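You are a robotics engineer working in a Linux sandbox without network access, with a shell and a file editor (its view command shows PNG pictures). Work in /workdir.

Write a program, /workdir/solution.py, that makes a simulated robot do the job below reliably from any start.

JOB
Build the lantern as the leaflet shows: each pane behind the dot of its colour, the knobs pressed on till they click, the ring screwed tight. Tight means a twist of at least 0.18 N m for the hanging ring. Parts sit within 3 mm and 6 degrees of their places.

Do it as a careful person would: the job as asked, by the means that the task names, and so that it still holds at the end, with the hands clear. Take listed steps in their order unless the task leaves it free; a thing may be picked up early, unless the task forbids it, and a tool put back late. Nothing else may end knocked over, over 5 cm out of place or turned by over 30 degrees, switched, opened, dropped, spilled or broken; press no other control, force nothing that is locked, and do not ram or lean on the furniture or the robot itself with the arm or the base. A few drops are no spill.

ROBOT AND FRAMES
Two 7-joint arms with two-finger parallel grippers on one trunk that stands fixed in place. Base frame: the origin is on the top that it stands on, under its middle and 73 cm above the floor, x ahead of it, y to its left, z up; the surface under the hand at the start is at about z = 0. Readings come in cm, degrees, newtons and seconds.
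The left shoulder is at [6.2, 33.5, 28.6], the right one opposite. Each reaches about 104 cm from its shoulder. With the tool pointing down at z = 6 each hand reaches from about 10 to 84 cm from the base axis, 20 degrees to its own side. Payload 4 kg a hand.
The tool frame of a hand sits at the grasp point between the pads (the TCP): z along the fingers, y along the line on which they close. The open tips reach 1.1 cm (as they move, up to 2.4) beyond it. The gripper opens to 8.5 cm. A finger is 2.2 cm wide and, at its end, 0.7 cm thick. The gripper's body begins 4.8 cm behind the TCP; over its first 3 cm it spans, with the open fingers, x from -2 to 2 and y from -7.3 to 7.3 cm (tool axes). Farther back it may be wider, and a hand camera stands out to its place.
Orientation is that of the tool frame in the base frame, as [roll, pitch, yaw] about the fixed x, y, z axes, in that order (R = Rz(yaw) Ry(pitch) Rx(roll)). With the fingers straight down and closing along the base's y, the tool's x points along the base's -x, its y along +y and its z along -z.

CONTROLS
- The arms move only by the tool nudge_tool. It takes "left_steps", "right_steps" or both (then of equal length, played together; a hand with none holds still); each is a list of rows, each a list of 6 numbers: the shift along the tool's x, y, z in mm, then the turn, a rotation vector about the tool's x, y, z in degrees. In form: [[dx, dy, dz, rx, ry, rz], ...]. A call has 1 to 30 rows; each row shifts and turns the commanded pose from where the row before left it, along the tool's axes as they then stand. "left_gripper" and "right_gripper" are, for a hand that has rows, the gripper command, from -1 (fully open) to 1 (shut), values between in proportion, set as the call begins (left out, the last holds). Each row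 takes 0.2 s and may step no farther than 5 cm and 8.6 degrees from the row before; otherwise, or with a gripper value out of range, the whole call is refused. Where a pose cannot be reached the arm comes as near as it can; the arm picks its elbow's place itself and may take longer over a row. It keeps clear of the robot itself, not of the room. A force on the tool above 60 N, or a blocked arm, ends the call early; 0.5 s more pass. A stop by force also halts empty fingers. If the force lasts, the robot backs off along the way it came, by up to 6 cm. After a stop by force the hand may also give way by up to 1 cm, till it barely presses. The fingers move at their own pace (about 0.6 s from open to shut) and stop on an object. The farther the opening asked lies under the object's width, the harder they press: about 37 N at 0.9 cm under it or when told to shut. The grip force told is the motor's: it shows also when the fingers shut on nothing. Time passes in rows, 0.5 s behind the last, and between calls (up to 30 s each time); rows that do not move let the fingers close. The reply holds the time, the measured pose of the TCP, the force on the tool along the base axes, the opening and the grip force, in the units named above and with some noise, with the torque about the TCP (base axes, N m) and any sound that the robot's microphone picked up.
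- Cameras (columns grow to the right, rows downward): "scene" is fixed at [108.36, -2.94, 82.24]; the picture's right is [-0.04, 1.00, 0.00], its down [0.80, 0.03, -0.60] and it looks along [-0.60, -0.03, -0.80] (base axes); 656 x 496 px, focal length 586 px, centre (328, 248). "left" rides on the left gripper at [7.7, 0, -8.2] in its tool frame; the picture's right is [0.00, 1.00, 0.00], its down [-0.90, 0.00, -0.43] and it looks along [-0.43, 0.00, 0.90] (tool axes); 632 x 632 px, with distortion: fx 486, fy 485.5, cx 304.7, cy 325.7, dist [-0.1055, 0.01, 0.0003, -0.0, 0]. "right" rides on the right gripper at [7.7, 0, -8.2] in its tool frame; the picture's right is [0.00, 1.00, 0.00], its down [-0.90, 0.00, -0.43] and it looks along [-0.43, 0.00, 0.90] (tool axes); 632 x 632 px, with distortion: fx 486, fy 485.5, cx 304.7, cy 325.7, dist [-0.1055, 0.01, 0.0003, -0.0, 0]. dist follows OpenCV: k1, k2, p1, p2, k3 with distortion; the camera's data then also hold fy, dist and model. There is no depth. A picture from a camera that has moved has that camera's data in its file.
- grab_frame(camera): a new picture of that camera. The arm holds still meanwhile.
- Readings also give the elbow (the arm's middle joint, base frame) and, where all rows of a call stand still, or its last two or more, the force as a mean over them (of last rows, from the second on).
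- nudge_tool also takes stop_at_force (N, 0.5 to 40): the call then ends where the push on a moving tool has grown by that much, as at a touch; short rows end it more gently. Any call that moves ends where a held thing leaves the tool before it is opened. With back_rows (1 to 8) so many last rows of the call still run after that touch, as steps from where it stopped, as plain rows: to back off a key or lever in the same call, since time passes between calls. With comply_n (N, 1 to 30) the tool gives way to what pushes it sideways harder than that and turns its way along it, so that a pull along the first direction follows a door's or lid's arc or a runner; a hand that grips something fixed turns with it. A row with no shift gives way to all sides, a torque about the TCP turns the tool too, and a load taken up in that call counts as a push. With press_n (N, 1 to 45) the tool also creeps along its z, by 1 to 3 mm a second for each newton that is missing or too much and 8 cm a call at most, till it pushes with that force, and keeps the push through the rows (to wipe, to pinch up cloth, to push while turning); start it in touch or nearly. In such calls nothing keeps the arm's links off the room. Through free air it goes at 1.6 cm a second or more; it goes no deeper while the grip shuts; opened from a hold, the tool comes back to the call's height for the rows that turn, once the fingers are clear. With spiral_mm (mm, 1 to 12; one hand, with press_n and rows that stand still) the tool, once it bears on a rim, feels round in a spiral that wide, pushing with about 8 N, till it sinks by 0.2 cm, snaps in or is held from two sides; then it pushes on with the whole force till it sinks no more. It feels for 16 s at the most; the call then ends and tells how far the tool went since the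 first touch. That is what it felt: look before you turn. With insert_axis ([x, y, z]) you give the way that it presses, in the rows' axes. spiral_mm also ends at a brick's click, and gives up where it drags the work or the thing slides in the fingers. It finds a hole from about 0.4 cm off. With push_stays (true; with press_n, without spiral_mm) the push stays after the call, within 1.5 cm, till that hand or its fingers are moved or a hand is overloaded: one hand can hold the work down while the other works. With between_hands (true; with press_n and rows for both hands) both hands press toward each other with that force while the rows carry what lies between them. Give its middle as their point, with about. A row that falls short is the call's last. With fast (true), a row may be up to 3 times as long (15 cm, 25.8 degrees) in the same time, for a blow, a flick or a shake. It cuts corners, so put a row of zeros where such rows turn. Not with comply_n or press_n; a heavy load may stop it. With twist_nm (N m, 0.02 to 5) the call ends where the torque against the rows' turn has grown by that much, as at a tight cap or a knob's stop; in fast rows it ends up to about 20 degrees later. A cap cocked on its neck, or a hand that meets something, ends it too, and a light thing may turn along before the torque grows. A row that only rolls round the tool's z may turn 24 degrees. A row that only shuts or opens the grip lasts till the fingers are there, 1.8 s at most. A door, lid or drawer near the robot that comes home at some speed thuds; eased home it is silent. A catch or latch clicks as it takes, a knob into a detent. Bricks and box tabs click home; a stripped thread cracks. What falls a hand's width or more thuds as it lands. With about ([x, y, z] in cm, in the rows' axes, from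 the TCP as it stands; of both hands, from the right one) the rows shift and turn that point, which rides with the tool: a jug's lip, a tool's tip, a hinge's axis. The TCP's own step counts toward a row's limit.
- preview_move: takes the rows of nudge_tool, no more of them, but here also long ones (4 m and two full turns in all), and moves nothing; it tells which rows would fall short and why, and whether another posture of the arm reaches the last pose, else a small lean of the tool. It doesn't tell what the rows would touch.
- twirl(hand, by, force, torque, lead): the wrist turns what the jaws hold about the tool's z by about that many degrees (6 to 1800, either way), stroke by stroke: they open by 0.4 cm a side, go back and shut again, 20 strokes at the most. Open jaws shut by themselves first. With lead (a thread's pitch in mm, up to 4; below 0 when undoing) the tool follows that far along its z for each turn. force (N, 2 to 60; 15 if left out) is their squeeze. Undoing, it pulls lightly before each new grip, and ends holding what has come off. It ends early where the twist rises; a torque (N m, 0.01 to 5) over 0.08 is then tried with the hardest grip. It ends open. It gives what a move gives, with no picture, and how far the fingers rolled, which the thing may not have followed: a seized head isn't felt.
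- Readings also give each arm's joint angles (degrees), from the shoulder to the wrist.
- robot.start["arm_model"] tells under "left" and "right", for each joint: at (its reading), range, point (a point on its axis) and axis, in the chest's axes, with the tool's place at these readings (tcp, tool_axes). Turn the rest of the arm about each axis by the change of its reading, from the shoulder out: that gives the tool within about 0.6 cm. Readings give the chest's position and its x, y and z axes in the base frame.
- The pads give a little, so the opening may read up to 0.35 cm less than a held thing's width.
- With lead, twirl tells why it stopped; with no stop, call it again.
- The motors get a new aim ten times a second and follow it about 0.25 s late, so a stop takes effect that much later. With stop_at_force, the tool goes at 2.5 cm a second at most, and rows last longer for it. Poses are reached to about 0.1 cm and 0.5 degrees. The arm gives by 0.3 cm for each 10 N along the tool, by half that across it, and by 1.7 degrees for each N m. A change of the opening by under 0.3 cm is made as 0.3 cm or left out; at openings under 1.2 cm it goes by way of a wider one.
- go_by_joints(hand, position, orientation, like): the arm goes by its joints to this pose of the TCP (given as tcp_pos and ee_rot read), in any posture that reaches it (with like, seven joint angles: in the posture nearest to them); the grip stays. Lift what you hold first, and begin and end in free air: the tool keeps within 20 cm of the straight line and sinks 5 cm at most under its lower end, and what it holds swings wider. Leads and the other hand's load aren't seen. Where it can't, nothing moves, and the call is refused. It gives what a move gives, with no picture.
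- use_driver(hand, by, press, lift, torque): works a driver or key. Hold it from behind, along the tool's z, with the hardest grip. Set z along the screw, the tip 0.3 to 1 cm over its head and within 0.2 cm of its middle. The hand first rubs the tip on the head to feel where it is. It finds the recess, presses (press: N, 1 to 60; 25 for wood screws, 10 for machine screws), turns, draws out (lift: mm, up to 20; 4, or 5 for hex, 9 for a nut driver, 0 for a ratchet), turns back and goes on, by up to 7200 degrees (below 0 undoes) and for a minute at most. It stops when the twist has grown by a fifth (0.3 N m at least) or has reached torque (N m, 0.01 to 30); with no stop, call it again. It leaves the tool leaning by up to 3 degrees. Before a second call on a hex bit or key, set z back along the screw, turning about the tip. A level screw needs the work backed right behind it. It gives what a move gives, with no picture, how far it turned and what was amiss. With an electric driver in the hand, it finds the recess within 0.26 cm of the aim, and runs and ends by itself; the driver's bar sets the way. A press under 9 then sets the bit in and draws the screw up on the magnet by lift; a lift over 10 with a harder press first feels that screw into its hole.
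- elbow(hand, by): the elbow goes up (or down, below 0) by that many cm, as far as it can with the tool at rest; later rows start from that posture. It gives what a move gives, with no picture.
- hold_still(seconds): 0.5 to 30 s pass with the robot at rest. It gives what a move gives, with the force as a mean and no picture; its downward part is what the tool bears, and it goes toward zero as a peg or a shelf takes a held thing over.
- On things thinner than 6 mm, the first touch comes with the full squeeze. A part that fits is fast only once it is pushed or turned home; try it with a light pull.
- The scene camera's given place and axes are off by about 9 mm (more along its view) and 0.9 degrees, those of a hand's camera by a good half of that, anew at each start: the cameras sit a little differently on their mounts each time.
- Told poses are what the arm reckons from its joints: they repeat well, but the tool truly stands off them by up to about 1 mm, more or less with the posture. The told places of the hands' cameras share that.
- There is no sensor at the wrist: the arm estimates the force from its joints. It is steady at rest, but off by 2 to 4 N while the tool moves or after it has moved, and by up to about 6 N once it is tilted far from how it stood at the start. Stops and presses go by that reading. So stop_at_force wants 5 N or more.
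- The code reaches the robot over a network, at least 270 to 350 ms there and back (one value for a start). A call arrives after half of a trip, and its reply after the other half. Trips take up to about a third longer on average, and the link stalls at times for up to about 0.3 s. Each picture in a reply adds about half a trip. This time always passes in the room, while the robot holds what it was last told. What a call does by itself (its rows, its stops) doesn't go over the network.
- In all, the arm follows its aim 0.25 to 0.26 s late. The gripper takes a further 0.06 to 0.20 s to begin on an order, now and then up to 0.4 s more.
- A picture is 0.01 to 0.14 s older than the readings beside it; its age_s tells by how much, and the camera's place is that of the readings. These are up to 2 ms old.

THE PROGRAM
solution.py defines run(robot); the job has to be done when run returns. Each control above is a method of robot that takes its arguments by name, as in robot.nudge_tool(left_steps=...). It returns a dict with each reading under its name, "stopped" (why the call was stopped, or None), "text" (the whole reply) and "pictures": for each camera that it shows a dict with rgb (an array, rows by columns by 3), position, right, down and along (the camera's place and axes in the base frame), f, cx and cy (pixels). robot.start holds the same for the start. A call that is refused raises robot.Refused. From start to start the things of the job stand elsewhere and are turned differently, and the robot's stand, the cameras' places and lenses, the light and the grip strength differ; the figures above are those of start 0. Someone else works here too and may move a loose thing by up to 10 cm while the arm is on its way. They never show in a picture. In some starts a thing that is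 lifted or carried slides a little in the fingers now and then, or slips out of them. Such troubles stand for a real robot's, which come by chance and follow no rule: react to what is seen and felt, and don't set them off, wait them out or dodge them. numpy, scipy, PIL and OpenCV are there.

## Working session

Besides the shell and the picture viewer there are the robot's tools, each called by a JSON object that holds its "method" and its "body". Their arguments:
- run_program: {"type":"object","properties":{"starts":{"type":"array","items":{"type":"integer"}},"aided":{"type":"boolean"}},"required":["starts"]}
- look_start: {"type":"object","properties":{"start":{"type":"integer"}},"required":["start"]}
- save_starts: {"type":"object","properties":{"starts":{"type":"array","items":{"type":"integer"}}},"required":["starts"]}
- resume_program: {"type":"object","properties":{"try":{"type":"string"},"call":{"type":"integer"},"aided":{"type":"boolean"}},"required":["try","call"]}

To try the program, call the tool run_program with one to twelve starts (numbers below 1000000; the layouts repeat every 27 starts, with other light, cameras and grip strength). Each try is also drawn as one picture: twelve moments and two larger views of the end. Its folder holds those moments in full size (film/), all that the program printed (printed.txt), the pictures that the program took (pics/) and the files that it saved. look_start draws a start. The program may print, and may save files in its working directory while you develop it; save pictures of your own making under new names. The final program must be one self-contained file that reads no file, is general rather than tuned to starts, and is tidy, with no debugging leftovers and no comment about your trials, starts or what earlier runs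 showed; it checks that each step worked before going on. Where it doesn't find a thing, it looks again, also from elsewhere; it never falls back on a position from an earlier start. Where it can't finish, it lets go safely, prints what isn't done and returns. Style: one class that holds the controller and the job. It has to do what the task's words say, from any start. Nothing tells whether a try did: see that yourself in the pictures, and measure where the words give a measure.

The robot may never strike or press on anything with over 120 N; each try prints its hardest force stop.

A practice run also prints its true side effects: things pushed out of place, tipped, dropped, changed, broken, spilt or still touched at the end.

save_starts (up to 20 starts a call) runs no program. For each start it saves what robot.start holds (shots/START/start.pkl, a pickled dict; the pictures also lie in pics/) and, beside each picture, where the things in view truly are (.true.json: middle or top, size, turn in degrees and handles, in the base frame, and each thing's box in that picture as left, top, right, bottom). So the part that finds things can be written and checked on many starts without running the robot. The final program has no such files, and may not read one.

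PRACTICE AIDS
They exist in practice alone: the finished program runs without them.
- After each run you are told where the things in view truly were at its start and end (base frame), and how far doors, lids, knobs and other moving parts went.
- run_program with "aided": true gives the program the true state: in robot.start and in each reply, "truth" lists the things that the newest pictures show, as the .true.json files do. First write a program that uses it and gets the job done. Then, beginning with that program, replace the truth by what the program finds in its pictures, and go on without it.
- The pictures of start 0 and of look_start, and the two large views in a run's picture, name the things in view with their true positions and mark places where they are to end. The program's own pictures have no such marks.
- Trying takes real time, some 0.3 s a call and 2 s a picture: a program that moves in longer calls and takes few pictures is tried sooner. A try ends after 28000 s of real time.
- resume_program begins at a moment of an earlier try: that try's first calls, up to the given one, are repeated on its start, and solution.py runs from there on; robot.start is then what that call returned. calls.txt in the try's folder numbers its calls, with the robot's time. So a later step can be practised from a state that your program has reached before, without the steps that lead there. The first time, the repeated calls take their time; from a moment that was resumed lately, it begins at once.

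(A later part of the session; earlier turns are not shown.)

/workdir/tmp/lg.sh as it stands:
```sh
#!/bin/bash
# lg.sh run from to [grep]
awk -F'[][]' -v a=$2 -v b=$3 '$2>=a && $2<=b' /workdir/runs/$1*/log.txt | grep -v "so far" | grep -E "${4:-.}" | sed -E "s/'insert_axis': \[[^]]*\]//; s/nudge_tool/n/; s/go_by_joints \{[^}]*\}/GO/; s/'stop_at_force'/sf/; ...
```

{"method": "run_program", "body": {"starts": [27,28,29,30,33,35,36,37,39,43,51,53]}}

```text
start 27: the simulator could not run this start; take another

start 28: the program ran to its end; ended at 2546 s after 835 calls; force stops 0; side effects: none; picture: runs/015_start28/film.png
truly, at the start (base frame, cm): lantern frame middle [48.4, 0.8, 7.6], turned -178.0 degrees; lantern candlestick middle [32.5, 12.0, 4.6], turned -89.0 degrees; drip pan middle [39.6, 20.9, 1.4], turned 135.0 degrees; lantern candle middle [28.8, 15.5, 3.3], turned -133.0 degrees; red lantern pane middle [64.3, -18.2, 6.8], turned 139.0 degrees; yellow lantern pane middle [65.8, -27.1, 6.8], turned 139.0 degrees; green lantern pane middle [65.8, -11.8, 6.8], turned 139.0 degrees; blue lantern pane middle [71.9, -24.7, 6.8], turned 139.0 degrees; red lantern pane middle [56.7, -27.0, 6.8], turned 139.0 degrees; yellow lantern pane middle [73.4, -18.4, 6.8], turned 139.0 degrees; green lantern pane middle [58.2, -20.6, 6.8], turned 139.0 degrees; blue lantern pane middle [64.3, -33.5, 6.8], turned 139.0 degrees; lantern roof middle [15.3, 19.8, 5.0], turned 69.0 degrees; lantern crown middle [18.3, 38.5, 0.9], turned 92.0 degrees; smoke hood middle [32.6, 32.3, 1.4], turned 30.0 degrees; acorn knob middle [67.8, -5.6, 1.9], turned 139.0 degrees
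truly, at the end (base frame, cm): lantern frame middle [48.4, 0.8, 7.6], turned -178.0 degrees; red lantern pane middle [54.0, 3.5, 7.8], turned 115.0 degrees; green lantern pane middle [51.1, -4.7, 7.8], turned -155.0 degrees; yellow lantern pane middle [50.6, 6.6, 7.8], turned 160.0 degrees; blue lantern pane middle [54.3, -1.3, 7.8], turned -110.0 degrees; lantern roof middle [48.4, 0.8, 18.1], turned -178.0 degrees; lantern crown middle [48.4, 0.8, 18.8], turned -69.0 degrees; smoke hood middle [48.4, 0.8, 20.8], turned 99.0 degrees; acorn knob middle [54.4, -4.6, 15.4], turned -10.0 degrees; acorn knob middle [43.0, -5.1, 15.3], turned -44.0 degrees; acorn knob middle [42.5, 6.3, 15.3], turned 134.0 degrees; acorn knob middle [53.9, 6.8, 15.3], turned 167.0 degrees; hanging ring middle [48.4, 0.8, 23.6], turned 62.0 degrees; orange t-shirt middle [58.8, -55.5, 3.7], its own corners (two of the hem, then the upper outer ends) [[63.5, -50.6, 0.8], [59.8, -54.8, 0.8], [49.7, -51.1, 0.7], [68.1, -57.0, 0.7]], the middle of its top edge [50.7, -62.0, 0.8], 21% lying open; small wash basket middle [57.8, -55.0, 3.3], turned 135.0 degrees
[645] ring: it has not caught the thread
[649] ring: it does not sit right
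[678] ring: the fingers missed it
[683] ring: it is not where it was seen before
[835] Not sure: a knob did not click.
[835] All parts are fitted.

start 29: the program ran to its end; ended at 1921 s after 666 calls; force stops 0; side effects: none; picture: runs/015_start29/film.png
truly, at the start (base frame, cm): lantern frame middle [47.8, -9.9, 7.6], turned -135.0 degrees; lantern candlestick middle [33.0, 2.6, 1.9], turned 4.0 degrees; drip pan middle [57.8, 11.8, 1.4], turned 90.0 degrees; lantern candle middle [44.8, 13.8, 3.3], turned 163.0 degrees; red lantern pane middle [47.7, -34.5, 6.8], turned 90.0 degrees; yellow lantern pane middle [41.9, -41.5, 6.8], turned 90.0 degrees; green lantern pane middle [53.5, -31.5, 6.8], turned 90.0 degrees; blue lantern pane middle [47.7, -44.5, 6.8], turned 90.0 degrees; red lantern pane middle [36.1, -34.5, 6.8], turned 90.0 degrees; yellow lantern pane middle [53.5, -41.5, 6.8], turned 90.0 degrees; green lantern pane middle [41.9, -31.5, 6.8], turned 90.0 degrees; blue lantern pane middle [36.1, -44.5, 6.8], turned 90.0 degrees; lantern roof middle [38.8, 33.7, 4.9], turned -52.0 degrees; lantern crown middle [37.6, 17.3, 1.7], turned 123.0 degrees; smoke hood middle [55.6, 31.7, 1.4], turned 174.0 degrees; acorn knob middle [61.3, -29.9, 1.5], turned -144.0 degrees
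truly, at the end (base frame, cm): lantern frame middle [47.8, -10.0, 7.6], turned -134.0 degrees; red lantern pane middle [45.6, -15.7, 7.8], turned 158.0 degrees; blue lantern pane middle [53.5, -7.5, 7.8], turned -67.0 degrees; yellow lantern pane middle [50.3, -15.7, 7.8], turned -157.0 degrees; green lantern pane middle [53.6, -12.3, 7.8], turned -112.0 degrees; blue lantern pane middle [42.2, -12.4, 7.8], turned 113.0 degrees; lantern roof middle [47.8, -10.0, 18.1], turned -135.0 degrees; lantern crown middle [47.8, -10.0, 18.8], turned 168.0 degrees; smoke hood middle [47.8, -10.0, 20.8], turned -28.0 degrees; acorn knob middle [47.9, -18.1, 15.3], turned -36.0 degrees; acorn knob middle [39.7, -10.0, 15.3], turned -9.0 degrees; acorn knob middle [55.9, -9.9, 15.3], turned 159.0 degrees; acorn knob middle [47.7, -1.9, 15.3], turned 140.0 degrees; hanging ring middle [47.8, -10.0, 23.6], turned 69.0 degrees; orange t-shirt middle [17.4, -55.8, 3.7], its own corners (two of the hem, then the upper outer ends) [[24.1, -55.6, 0.8], [18.5, -56.0, 0.8], [14.1, -46.3, 0.7], [22.9, -63.5, 0.7]], the middle of its top edge [7.1, -54.7, 0.8], 21% lying open; small wash basket middle [17.0, -54.8, 3.3], turned 90.0 degrees
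[374] knob: there is no room to put it down
[664] All parts are fitted.

start 30: the program ran to its end; ended at 490 s after 131 calls; force stops 0; side effects: none; picture: runs/015_start30/film.png
truly, at the start (base frame, cm): lantern frame middle [45.1, -10.4, 7.6], turned -14.0 degrees; lantern candlestick middle [48.7, 7.4, 4.6], turned 76.0 degrees; drip pan middle [57.9, 13.2, 1.4], turned -104.0 degrees; lantern candle middle [43.1, 9.8, 3.3], turned 95.0 degrees; red lantern pane middle [47.6, -34.4, 6.8], turned 88.0 degrees; yellow lantern pane middle [41.6, -41.2, 6.8], turned 88.0 degrees; green lantern pane middle [53.5, -31.6, 6.8], turned 88.0 degrees; blue lantern pane middle [47.3, -44.4, 6.8], turned 88.0 degrees; red lantern pane middle [36.0, -33.9, 6.8], turned 88.0 degrees; yellow lantern pane middle [53.2, -41.6, 6.8], turned 88.0 degrees; green lantern pane middle [41.9, -31.2, 6.8], turned 88.0 degrees; blue lantern pane middle [35.7, -43.9, 6.8], turned 88.0 degrees; lantern roof middle [40.8, 31.3, 5.0], turned 35.0 degrees; lantern crown middle [61.5, 21.4, 1.6], turned -10.0 degrees; smoke hood middle [60.5, 32.5, 1.3], turned -148.0 degrees; acorn knob middle [58.7, -28.4, 1.5], turned -115.0 degrees
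truly, at the end (base frame, cm): lantern frame middle [45.1, -10.4, 7.6], turned -14.0 degrees; lantern candlestick middle [44.7, 0.1, 1.9], turned -88.0 degrees; drip pan middle [57.9, 13.2, 1.4], turned -104.0 degrees; lantern candle middle [40.9, 11.2, 2.6], turned 41.0 degrees; red lantern pane middle [47.6, -34.4, 6.8], turned 88.0 degrees; yellow lantern pane middle [41.6, -41.2, 6.8], turned 88.0 degrees; green lantern pane middle [53.5, -31.6, 6.8], turned 88.0 degrees; blue lantern pane middle [47.3, -44.4, 6.8], turned 88.0 degrees; red lantern pane middle [36.0, -33.9, 6.8], turned 88.0 degrees; yellow lantern pane middle [53.2, -41.6, 6.8], turned 88.0 degrees; green lantern pane middle [41.9, -31.2, 6.8], turned 88.0 degrees; blue lantern pane middle [35.7, -43.9, 6.8], turned 88.0 degrees; lantern roof middle [40.8, 31.3, 5.0], turned 35.0 degrees; lantern crown middle [61.5, 21.4, 1.6], turned -10.0 degrees; smoke hood middle [60.5, 32.5, 1.3], turned -148.0 degrees; acorn knob middle [58.7, -28.4, 1.5], turned -115.0 degrees
[72] candlestick: a move was cut short: stopped in row 6 (left hand): the held thing left the tool; the commanded p
[82] candlestick: it cannot be grasped
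[88] candlestick: it cannot be grasped
[94] candlestick: it cannot be grasped
[100] candlestick: it cannot be grasped
[106] candlestick: it cannot be grasped
[112] candlestick: it cannot be grasped
[118] candlestick: it cannot be grasped
[124] candlestick: it cannot be grasped
[130] candlestick: it cannot be grasped
[130] Stopped: the candlestick could not be fitted.
[131] Not fitted: candlestick, drip pan, candle, red pane, yellow pane, green pane, blue pane, red pane, yellow pane

start 33: the simulator could not run this start; take another

start 35: the simulator could not run this start; take another

start 36: the program did not end by itself; ended at 155 s after 64 calls; force stops 0; side effects: none; picture: runs/015_start36/film.png
truly, at the start (base frame, cm): lantern frame middle [44.5, -2.4, 7.6], turned -32.0 degrees; lantern candlestick middle [36.9, 13.4, 4.6], turned 13.0 degrees; drip pan middle [39.6, 20.9, 1.4], turned 135.0 degrees; lantern candle middle [31.5, 21.1, 3.3], turned -13.0 degrees; red lantern pane middle [65.2, -19.0, 6.8], turned 135.0 degrees; yellow lantern pane middle [66.0, -28.0, 6.8], turned 135.0 degrees; green lantern pane middle [67.2, -12.7, 6.8], turned 135.0 degrees; blue lantern pane middle [72.3, -26.0, 6.8], turned 135.0 degrees; red lantern pane middle [57.0, -27.2, 6.8], turned 135.0 degrees; yellow lantern pane middle [74.2, -19.8, 6.8], turned 135.0 degrees; green lantern pane middle [59.0, -20.9, 6.8], turned 135.0 degrees; blue lantern pane middle [64.1, -34.2, 6.8], turned 135.0 degrees; lantern roof middle [13.8, 14.1, 5.0], turned -133.0 degrees; lantern crown middle [21.9, 26.6, 1.7], turned 108.0 degrees; smoke hood middle [29.1, 34.6, 1.4], turned -26.0 degrees; acorn knob middle [69.6, -6.7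, 1.9], turned 135.0 degrees
truly, at the end (base frame, cm): lantern frame middle [44.5, -2.4, 7.6], turned -32.0 degrees; lantern candlestick middle [36.9, 13.4, 4.6], turned 13.0 degrees; drip pan middle [39.6, 20.9, 1.4], turned 135.0 degrees; lantern candle middle [31.5, 21.1, 3.3], turned -13.0 degrees; red lantern pane middle [65.2, -19.0, 6.8], turned 135.0 degrees; yellow lantern pane middle [66.0, -28.0, 6.8], turned 135.0 degrees; green lantern pane middle [67.2, -12.7, 6.8], turned 135.0 degrees; blue lantern pane middle [72.3, -26.0, 6.8], turned 135.0 degrees; red lantern pane middle [57.0, -27.2, 6.8], turned 135.0 degrees; yellow lantern pane middle [74.2, -19.8, 6.8], turned 135.0 degrees; green lantern pane middle [59.0, -20.9, 6.8], turned 135.0 degrees; blue lantern pane middle [64.1, -34.2, 6.8], turned 135.0 degrees; lantern roof middle [13.8, 14.1, 5.0], turned -133.0 degrees; lantern crown middle [21.9, 26.6, 1.7], turned 108.0 degrees; smoke hood middle [29.1, 34.6, 1.4], turned -26.0 degrees; acorn knob middle [69.6, -6.7, 1.9], turned 135.0 degrees

start 37: the program ran to its end; ended at 1834 s after 668 calls; force stops 0; side effects: none; picture: runs/015_start37/film.png
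truly, at the start (base frame, cm): lantern frame middle [48.9, 6.5, 7.6], turned 51.0 degrees; lantern candlestick middle [32.7, 11.5, 4.6], turned -127.0 degrees; drip pan middle [39.6, 20.9, 1.4], turned 135.0 degrees; lantern candle middle [27.9, 13.2, 3.3], turned -129.0 degrees; red lantern pane middle [65.2, -19.0, 6.8], turned 135.0 degrees; yellow lantern pane middle [66.0, -28.0, 6.8], turned 135.0 degrees; green lantern pane middle [67.2, -12.7, 6.8], turned 135.0 degrees; blue lantern pane middle [72.3, -26.0, 6.8], turned 135.0 degrees; red lantern pane middle [57.0, -27.2, 6.8], turned 135.0 degrees; yellow lantern pane middle [74.2, -19.8, 6.8], turned 135.0 degrees; green lantern pane middle [59.0, -20.9, 6.8], turned 135.0 degrees; blue lantern pane middle [64.1, -34.2, 6.8], turned 135.0 degrees; lantern roof middle [15.3, 18.7, 5.0], turned 162.0 degrees; lantern crown middle [31.7, 25.3, 1.7], turned 148.0 degrees; smoke hood middle [20.1, 40.4, 0.6], turned -136.0 degrees; acorn knob middle [69.6, -6.7, 1.9], turned 135.0 degrees
truly, at the end (base frame, cm): lantern frame middle [48.9, 6.6, 7.6], turned 52.0 degrees; red lantern pane middle [50.7, 12.5, 7.8], turned 164.0 degrees; yellow lantern pane middle [52.0, 1.2, 7.8], turned 29.0 degrees; green lantern pane middle [54.9, 4.9, 7.8], turned 74.0 degrees; blue lantern pane middle [54.4, 9.6, 7.8], turned -61.0 degrees; lantern roof middle [49.0, 6.5, 18.1], turned -38.0 degrees; lantern crown middle [49.1, 6.5, 18.8], turned -144.0 degrees; smoke hood middle [20.1, 40.4, 0.6], turned -136.0 degrees; acorn knob middle [49.9, -1.5, 15.3], turned 20.0 degrees; acorn knob middle [40.9, 5.6, 15.3], turned -163.0 degrees; acorn knob middle [48.0, 14.6, 15.3], turned 52.0 degrees; acorn knob middle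 [57.0, 7.5, 15.3], turned 103.0 degrees; hanging ring middle [25.3, 5.8, 3.0], turned 135.0 degrees; orange t-shirt middle [58.8, -55.5, 3.7], its own corners (two of the hem, then the upper outer ends) [[63.5, -50.6, 0.8], [59.8, -54.8, 0.8], [49.7, -51.1, 0.7], [68.1, -57.0, 0.7]], the middle of its top edge [50.7, -62.0, 0.8], 21% lying open; small wash basket middle [57.8, -55.0, 3.3], turned 135.0 degrees
[190] blue pane: a move was cut short: stopped in row 4 (right hand): the held thing left the tool; the commanded po
[542] smoke hood: a move was refused: it found no way there; nothing moved
[552] smoke hood: a move was refused: it found no way there; nothing moved
[561] smoke hood: a move was refused: it found no way there; nothing moved
[571] smoke hood: a move was refused: it found no way there; nothing moved
[579] smoke hood: a move was refused: it found no way there; nothing moved
[587] smoke hood: a move was refused: it found no way there; nothing moved
[597] smoke hood: a move was refused: it found no way there; nothing moved
[607] smoke hood: a move was refused: it found no way there; nothing moved
[616] smoke hood: a move was refused: it found no way there; nothing moved
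[626] smoke hood: a move was refused: it found no way there; nothing moved
[626] Stopped: the smoke hood could not be fitted.
[628] Not fitted: smoke hood, ring.

start 39: the program ran to its end; ended at 2067 s after 738 calls; force stops 0; side effects: none; picture: runs/015_start39/film.png
truly, at the start (base frame, cm): lantern frame middle [48.0, -5.5, 7.6], turned 4.0 degrees; lantern candlestick middle [48.8, 17.2, 4.6], turned -7.0 degrees; drip pan middle [58.7, 12.1, 1.4], turned -3.0 degrees; lantern candle middle [44.3, 9.5, 3.3], turned -72.0 degrees; red lantern pane middle [47.7, -34.5, 6.8], turned 90.0 degrees; yellow lantern pane middle [41.9, -41.5, 6.8], turned 90.0 degrees; green lantern pane middle [53.5, -31.5, 6.8], turned 90.0 degrees; blue lantern pane middle [47.7, -44.5, 6.8], turned 90.0 degrees; red lantern pane middle [36.1, -34.5, 6.8], turned 90.0 degrees; yellow lantern pane middle [53.5, -41.5, 6.8], turned 90.0 degrees; green lantern pane middle [41.9, -31.5, 6.8], turned 90.0 degrees; blue lantern pane middle [36.1, -44.5, 6.8], turned 90.0 degrees; lantern roof middle [35.0, 31.8, 4.9], turned -159.0 degrees; lantern crown middle [37.6, 18.2, 1.7], turned -64.0 degrees; smoke hood middle [53.7, 34.9, 1.4], turned -157.0 degrees; acorn knob middle [59.5, -29.0, 1.9], turned 90.0 degrees
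truly, at the end (base frame, cm): lantern frame middle [48.0, -5.5, 7.6], turned 3.0 degrees; yellow lantern pane middle [46.0, -11.3, 7.8], turned 161.0 degrees; red lantern pane middle [42.4, -8.2, 7.8], turned 116.0 degrees; green lantern pane middle [50.7, -11.0, 7.8], turned 26.0 degrees; blue lantern pane middle [53.9, -7.5, 7.8], turned -109.0 degrees; lantern roof middle [48.0, -5.5, 18.1], turned -87.0 degrees; lantern crown middle [48.0, -5.5, 18.8], turned 14.0 degrees; smoke hood middle [48.0, -5.5, 20.8], turned 168.0 degrees; acorn knob middle [42.0, -0.1, 15.3], turned 28.0 degrees; acorn knob middle [42.6, -11.5, 15.3], turned -139.0 degrees; acorn knob middle [54.1, -10.9, 15.3], turned 161.0 degrees; acorn knob middle [53.4, 0.6, 15.3], turned 56.0 degrees; hanging ring middle [48.0, -5.5, 23.6], turned 70.0 degrees; orange t-shirt middle [17.4, -55.8, 3.7], its own corners (two of the hem, then the upper outer ends) [[24.1, -55.6, 0.8], [18.5, -56.0, 0.8], [14.1, -46.3, 0.7], [22.9, -63.5, 0.7]], the middle of its top edge [7.1, -54.7, 0.8], 21% lying open; small wash basket middle [17.0, -54.8, 3.3], turned 90.0 degrees; lantern pane board middle [48.0, -39.0, 1.5], turned 90.0 degrees
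[564] ring: the fingers missed it
[569] ring: it is not where it was seen before
[598] ring: the fingers missed it
[612] ring: the fingers met something
[737] All parts are fitted.

start 43: the program ran to its end; ended at 2421 s after 821 calls; force stops 0; side effects: none; picture: runs/015_start43/film.png
truly, at the start (base frame, cm): lantern frame middle [46.4, -3.0, 7.6], turned -5.0 degrees; lantern candlestick middle [41.4, 11.8, 1.9], turned 52.0 degrees; drip pan middle [39.6, 20.9, 1.4], turned 135.0 degrees; lantern candle middle [34.2, 16.8, 3.3], turned 53.0 degrees; red lantern pane middle [65.2, -19.0, 6.8], turned 135.0 degrees; yellow lantern pane middle [66.0, -28.0, 6.8], turned 135.0 degrees; green lantern pane middle [67.2, -12.7, 6.8], turned 135.0 degrees; blue lantern pane middle [72.3, -26.0, 6.8], turned 135.0 degrees; red lantern pane middle [57.0, -27.2, 6.8], turned 135.0 degrees; yellow lantern pane middle [74.2, -19.8, 6.8], turned 135.0 degrees; green lantern pane middle [59.0, -20.9, 6.8], turned 135.0 degrees; blue lantern pane middle [64.1, -34.2, 6.8], turned 135.0 degrees; lantern roof middle [20.2, 19.4, 5.0], turned 135.0 degrees; lantern crown middle [29.8, 25.4, 1.7], turned -54.0 degrees; smoke hood middle [25.7, 40.9, 1.1], turned -134.0 degrees; acorn knob middle [69.6, -6.7, 1.9], turned 135.0 degrees
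truly, at the end (base frame, cm): lantern frame middle [46.5, -3.0, 7.6], turned -5.0 degrees; red lantern pane middle [52.4, -1.2, 7.8], turned 107.0 degrees; green lantern pane middle [48.3, -8.9, 7.8], turned 17.0 degrees; blue lantern pane middle [51.9, -5.9, 7.8], turned -118.0 degrees; lantern roof middle [46.5, -3.0, 18.1], turned -96.0 degrees; lantern crown middle [46.4, -3.1, 18.8], turned -1.0 degrees; smoke hood middle [46.5, -3.0, 20.8], turned 76.0 degrees; acorn knob middle [40.2, -8.2, 15.3], turned 59.0 degrees; acorn knob middle [51.6, -9.2, 15.3], turned -82.0 degrees; acorn knob middle [41.3, 3.2, 15.3], turned 128.0 degrees; acorn knob middle [52.7, 2.2, 15.3], turned 150.0 degrees; hanging ring middle [46.5, -3.0, 23.6], turned -122.0 degrees; orange t-shirt middle [58.8, -55.5, 3.7], its own corners (two of the hem, then the upper outer ends) [[63.5, -50.6, 0.8], [59.8, -54.8, 0.8], [49.7, -51.1, 0.7], [68.1, -57.0, 0.7]], the middle of its top edge [50.7, -62.0, 0.8], 21% lying open; small wash basket middle [57.8, -55.0, 3.3], turned 135.0 degrees
[115] candlestick: a move was cut short: stopped in row 4 (left hand): the held thing left the tool; the commanded p
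[436] roof: its seat cannot be reached
[817] All parts are fitted.

start 51: the simulator could not run this start; take another

start 53: the program ran to its end; ended at 1358 s after 463 calls; force stops 0; side effects: none; picture: runs/015_start53/film.png
truly, at the start (base frame, cm): lantern frame middle [46.5, -2.0, 7.6], turned 19.0 degrees; lantern candlestick middle [40.9, 8.9, 2.5], turned 35.0 degrees; drip pan middle [41.2, 20.7, 1.4], turned -113.0 degrees; lantern candle middle [29.6, 14.1, 3.3], turned -166.0 degrees; red lantern pane middle [65.2, -19.0, 6.8], turned 135.0 degrees; yellow lantern pane middle [66.0, -28.0, 6.8], turned 135.0 degrees; green lantern pane middle [67.2, -12.7, 6.8], turned 135.0 degrees; blue lantern pane middle [72.3, -26.0, 6.8], turned 135.0 degrees; red lantern pane middle [57.0, -27.2, 6.8], turned 135.0 degrees; yellow lantern pane middle [74.2, -19.8, 6.8], turned 135.0 degrees; green lantern pane middle [59.0, -20.9, 6.8], turned 135.0 degrees; blue lantern pane middle [64.1, -34.2, 6.8], turned 135.0 degrees; lantern roof middle [14.4, 16.8, 5.0], turned -155.0 degrees; lantern crown middle [37.2, 27.3, 1.7], turned 133.0 degrees; smoke hood middle [21.9, 32.0, 1.4], turned -64.0 degrees; acorn knob middle [69.6, -6.7, 1.9], turned 135.0 degrees
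truly, at the end (base frame, cm): lantern frame middle [46.5, -2.0, 7.6], turned 19.0 degrees; lantern candlestick middle [46.5, -2.0, 5.6], turned 64.0 degrees; drip pan middle [46.5, -2.0, 7.7], turned -146.0 degrees; lantern candle middle [46.5, -2.0, 10.3], turned 40.0 degrees; red lantern pane middle [41.9, -6.1, 7.8], turned 131.0 degrees; yellow lantern pane middle [47.0, 4.1, 7.8], turned -4.0 degrees; green lantern pane middle [50.6, -6.6, 7.8], turned -139.0 degrees; blue lantern pane middle [40.4, -1.6, 7.8], turned -94.0 degrees; red lantern pane middle [51.2, 2.0, 7.8], turned -49.0 degrees; yellow lantern pane middle [46.2, -8.2, 7.8], turned 176.0 degrees; green lantern pane middle [42.4, 2.7, 7.8], turned -139.0 degrees; blue lantern pane middle [52.7, -2.4, 7.8], turned -94.0 degrees; lantern roof middle [12.5, 18.0, 5.0], turned -168.0 degrees; lantern crown middle [37.2, 27.3, 1.7], turned 133.0 degrees; smoke hood middle [21.9, 32.0, 1.4], turned -64.0 degrees; acorn knob middle [69.6, -6.7, 1.9], turned 135.0 degrees
 stage()
    ~~~~~^^
  File "solution.py", line 1631, in <lambda>
    for stage in (lambda: (self.survey(), self.build()), self.park):
                                          ~~~~~~~~~~^^
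  File "solution.py", line 1625, in build
    self.install(part, self.seats_for(part, step))
    ~~~~~~~~~~~~^^^^^^^^^^^^^^^^^^^^^^^^^^^^^^^^^^
  File "solution.py", line 1686, in f
    try: r = g(self, *a, **k)
             ~^^^^^^^^^^^^^^^
  File "solution.py", line 1580, in install
    felt_home = not part.goal and self.deliver(part, seats)
                                  ~~~~~~~~~~~~^^^^^^^^^^^^^
  File "solution.py", line 1559, in deliver
    self.search(part)
    ~~~~~~~~~~~^^^^^^
  File "solution.py", line 1686, in f
    try: r = g(self, *a, **k)
             ~^^^^^^^^^^^^^^^
  File "solution.py", line 1114, in search
    if self.spot(part, self.look_round(point, 32, 70, (0, 100, -100)), window(point, 20)):
       ~~~~~~~~~^^^^^^^^^^^^^^^^^^^^^^^^^^^^^^^^^^^^^^^^^^^^^^^^^^^^^^^^^^^^^^^^^^^^^^^^^
  File "solution.py", line 1686, in f
    try: r = g(self, *a, **k)
             ~^^^^^^^^^^^^^^^
  File "solution.py", line 1077, in spot
    pose, quality = detect(views, part.kind, grid, region, self.screens(part))
                    ~~~~~~^^^^^^^^^^^^^^^^^^^^^^^^^^^^^^^^^^^^^^^^^^^^^^^^^^^^
  File "solution.py", line 615, in detect
    poses = guesses(layers(views, grid, screens), grid, kind, region, supports)[:40]
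            ~~~~~~~^^^^^^^^^^^^^^^^^^^^^^^^^^^^^^^^^^^^^^^^^^^^^^^^^^^^^^^^^^^^
  File "solution.py", line 577, in guesses
    score += np.roll(layer(material, level), (-i, -j), axis=(0, 1))
             ~~~~~~~^^^^^^^^^^^^^^^^^^^^^^^^^^^^^^^^^^^^^^^^^^^^^^^
    axis = normalize_axis_tuple(axis, a.ndim, allow_duplicate=True)
    axis = tuple(normalize_axis_index(ax, ndim, argname) for ax in axis)
    axis = tuple(normalize_axis_index(ax, ndim, argname) for ax in axis)
                 ~~~~~~~~~~~~~~~~~~~~^^^^^^^^^^^^^^^^^^^
numpy.exceptions.AxisError: axis 0 is out of bounds for array of dimension 0
```

```bash
cd /workdir; ls runs | grep 015; ls -la runs/015_start36 | head -20; tail -5 runs/015_start36/log.txt 2>/dev/null | cut -c1-200; cat runs/015_start36/printed.txt | tail -5; tail -3 runs/015_start36/calls.txt | cut -c1-200; for s in 28 29 30 37 39 43 53; do echo -n "$s: "; grep -E "= (install|survey)" runs/015_start$s/log.txt | tail -1 | grep -o "sim.*"; done
```

```text
015_start27
015_start28
015_start29
015_start30
015_start33
015_start35
015_start36
015_start37
015_start39
015_start43
015_start51
015_start53
total 1652
drwxr-xr-x  4 agent agent    4096 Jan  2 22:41 .
drwxr-xr-x 43 agent agent    4096 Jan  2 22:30 ..
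-rw-r--r--  1 agent agent    1418 Jan  1  1970 calls.txt
drwxr-xr-x  2 agent agent    4096 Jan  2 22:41 film
-rw-r--r--  1 agent agent 1572146 Jan  1  1970 film.png
-rw-r--r--  1 agent agent    5071 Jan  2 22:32 log.txt
drwxr-xr-x  2 agent agent    4096 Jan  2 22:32 pics
-rw-r--r--  1 agent agent       0 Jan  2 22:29 printed.txt
-rw-r--r--  1 agent agent   88109 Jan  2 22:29 solution.py
[59]   go_by_joints {'hand': 'right'} t 145.2 [33.48, 1.65, 29.66] [179.9, 9.4, 160.1] F [0.7, 0.1, -0.2] T [0.03, 0.12, -0.07] w 8.51 
[61]   go_by_joints {'hand': 'right'} t 149.3 [44.07, -0.02, 23.51] [179.9, -5.5, 99.9] F [1.0, 0.0, 0.4] T [0.02, 0.22, 0.08] w 8.51 
[63]   go_by_joints {'hand': 'right'} t 154.9 [46.34, -0.82, 23.44] [180.0, -5.3, 40.0] F [-0.6, -0.5, 1.0] T [0.06, 0.07, -0.1] w 8.51 
[64]  = calibrate  right [ 0.02  0.   -0.24 -0.28  0.51  0.51] (44.53 -2.37 0.00 tilt 0.0 yaw 147.8 ax 0) [1.4s cpu, sim 154.9, real 166]
[64]  = spot roof True (13.82 14.13 0.89 tilt 0.0 yaw 47.0 ax 128) q 0.78 [4.8s cpu, sim 154.9, real 178]
62 149.8 s grab_frame
63 154.9 s go_by_joints
64 155.2 s grab_frame
28: sim 2537.5, real 4744]
29: sim 1912.9, real 3768]
30: sim 145.8, real 1118]
37: sim 1464.0, real 2777]
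39: sim 2059.5, real 3877]
43: sim 2412.3, real 4447]
53: sim 1207.2, real 2366]
```

```bash
cd /workdir && W=200 tmp/lg.sh 015_start53 425 470 | grep -v "^\[[0-9]*\] n {} " | tail -42
```

```text
[447] fit#551 frame v[447] q 0.45 d [-0.09 -0.28 -0. ] [ 0. -0. -0.] -> (67.91 4.12 -0.00 tilt 0.0 yaw -57.0 ax -118)
[447] = find_lantern 
[447] REFUSED go_by_joints it found no way there; nothing moved
[448] GO t 1321.7 [60.5 2.19 34.98] [-167.4 -0.3 -51.3] F [-0.1 -0.1 -2.6] T [-0.04 -0.08 0.08] w 3.2 
[449] GO t 1327.7 [69.83 5.69 27.74] [-180.0 14.9 -141.9] F [0.3 0.2 -1.4] T [-0.12 0.09 -0.03] w 3.2 
[450] fit#552 roof v[450] q 0.53 d [-0. 0.03 0. ] [ 0.1 -0. -0.1] -> (70.15 5.94 21.21 tilt 0.1 yaw -56.8 ax -122)
[450] fit#553 roof v[450] q 0.75 d [-0.04 -0. 0.09] [0. 0.1 0. ] -> (70.20 5.98 21.13 tilt 0.0 yaw -56.8 ax 4)
[450] fit#554 frame v[450] q 0.00 d [0. 0. 0.] [0. 0. 0.] -> (67.91 4.12 0.00 tilt 0.0 yaw -57.0 ax 0)
[451] GO t 1331.9 [55.21 4.17 38.8] [-179.9 4.5 -179.7] F [-0.2 0.7 -2.2] T [-0.1 -0.03 -0.07] w 3.2 
[452] fit#555 frame v[452] q 0.00 d [0. 0. 0.] [0. 0. 0.] -> (67.91 4.12 0.00 tilt 0.0 yaw -57.0 ax 0)
[452] fit#556 frame v[452] q 0.27 d [0.43 0.1 0. ] [-0. 0. 2.6] -> (45.23 -3.10 0.00 tilt 0.0 yaw 23.6 ax 66)
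[452] fit#557 frame v[452] q 0.12 d [0.28 0.27 0. ] [-0. 0. 2.7] -> (51.48 -1.73 0.00 tilt 0.0 yaw -6.3 ax 39)
[452] fit#558 frame v[452] q 0.27 d [-0.5 0.19 0. ] [-0. -0. -1.3] -> (46.30 -3.01 0.00 tilt 0.0 yaw 4.7 ax 169)
[452] fit#559 frame v[452] q 0.15 d [ 0.36 0.19 -0.01] [-0. -0. 3.9] -> (46.36 -3.41 -0.01 tilt 0.0 yaw 30.9 ax 115)
[452] REFUSED go_by_joints it found no way there; nothing moved
[453] GO t 1337.1 [60.44 5.01 39.27] [-168.0 -6.4 -121.3] F [1.1 1.6 -2.4] T [-0.31 0.1 -0.32] w 3.2 
[454] GO t 1341.0 [66.17 7.07 41.28] [-179.8 -25.6 -60.0] F [1.1 -0.1 -3.5] T [0.02 -0.12 -0.16] w 3.2 
[455] fit#560 frame v[455] q 0.00 d [0. 0. 0.] [0. 0. 0.] -> (67.91 4.12 0.00 tilt 0.0 yaw -57.0 ax 0)
[455] fit#561 frame v[455] q 0.16 d [-0.11 -0.15 0. ] [ 0. -0. -0.1] -> (43.09 -2.15 0.00 tilt 0.0 yaw 8.9 ax -142)
[455] fit#562 frame v[455] q 0.19 d [ 0.21 0.38 -0. ] [-0. -0. -0.4] -> (43.41 -1.62 -0.00 tilt 0.0 yaw 11.6 ax 141)
[455] fit#563 frame v[455] q 0.00 d [0. 0. 0.] [0. 0. 0.] -> (92.80 -2.00 0.00 tilt 0.0 yaw 12.0 ax 0)
[455] fit#564 frame v[455] q 0.23 d [0.35 0.28 0. ] [-0. -0. -2.4] -> (43.55 -1.72 0.00 tilt 0.0 yaw 12.6 ax 142)
[456] GO t 1348.0 [64.69 2.96 41.26] [179.9 -25.8 19.8] F [0.0 0.2 -1.7] T [-0.07 -0.03 0.03] w 3.2 
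[457] fit#565 frame v[457] q 0.00 d [0. 0. 0.] [0. 0. 0.] -> (67.91 4.12 0.00 tilt 0.0 yaw -57.0 ax 0)
[457] fit#566 frame v[457] q 0.01 d [ 0.09 -0.02 0. ] [0. 0. 0.1] -> (90.89 -4.02 0.00 tilt 0.0 yaw 15.1 ax -3)
[457] fit#567 frame v[457] q 0.01 d [-0.1 -0.24 -0. ] [ 0. -0. -0.9] -> (90.70 -3.84 -0.00 tilt 0.0 yaw 11.1 ax -114)
[457] fit#568 frame v[457] q 0.01 d [-0.12 0.04 -0. ] [ 0. -0. -0.1] -> (91.08 -3.56 -0.00 tilt 0.0 yaw 8.9 ax -173)
[457] fit#569 frame v[457] q 0.01 d [-0.07 -0.21 0. ] [ 0. -0. -0.8] -> (91.13 -4.21 0.00 tilt 0.0 yaw 20.2 ax -109)
[458] GO t 1352.5 [64.71 5.34 41.3] [-179.8 -25.6 -19.8] F [1.3 -0.3 -2.7] T [-0.16 0.09 -0.19] w 3.2 
[459] fit#570 frame v[459] q 0.00 d [0. 0. 0.] [0. 0. 0.] -> (67.91 4.12 0.00 tilt 0.0 yaw -57.0 ax 0)
[459] fit#571 frame v[459] q 0.21 d [-0.18 -0.35 -0. ] [ 0. 0. -0.] -> (47.42 -1.55 -0.00 tilt 0.0 yaw 12.0 ax -61)
[459] fit#572 frame v[459] q 0.00 d [0. 0. 0.] [0. 0. 0.] -> (92.00 -2.80 0.00 tilt 0.0 yaw 6.0 ax 0)
[459] fit#573 frame v[459] q 0.00 d [0. 0. 0.] [0. 0. 0.] -> (92.80 -2.40 0.00 tilt 0.0 yaw 0.0 ax 0)
[459] fit#574 frame v[459] q 0.74 d [ 0.19 -0.39 -0.02] [-0. -0. 3.6] -> (46.59 -1.99 -0.02 tilt 0.0 yaw 18.6 ax 143)
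[459] = find_lantern 
[459] PRINT roof: the lantern does not stay put
[460] GO t 1357.9 [14.59 16.5 24.76] [180.0 14.4 -64.9] F [0.9 0.2 -0.2] T [0.03 0.01 0.08] w 2.11 stopped (left hand): the held thing left the tool; the commanded pose is now the measured one
[460] TEXT heard: thud
[460] PRINT roof: a swing was cut short: stopped (left hand): the held thing left the tool; the commanded pose is now the measured one
[460] = let_go 
[460] CHECKPOINT roof
[460] PRINT Traceback (most recent call last):
```

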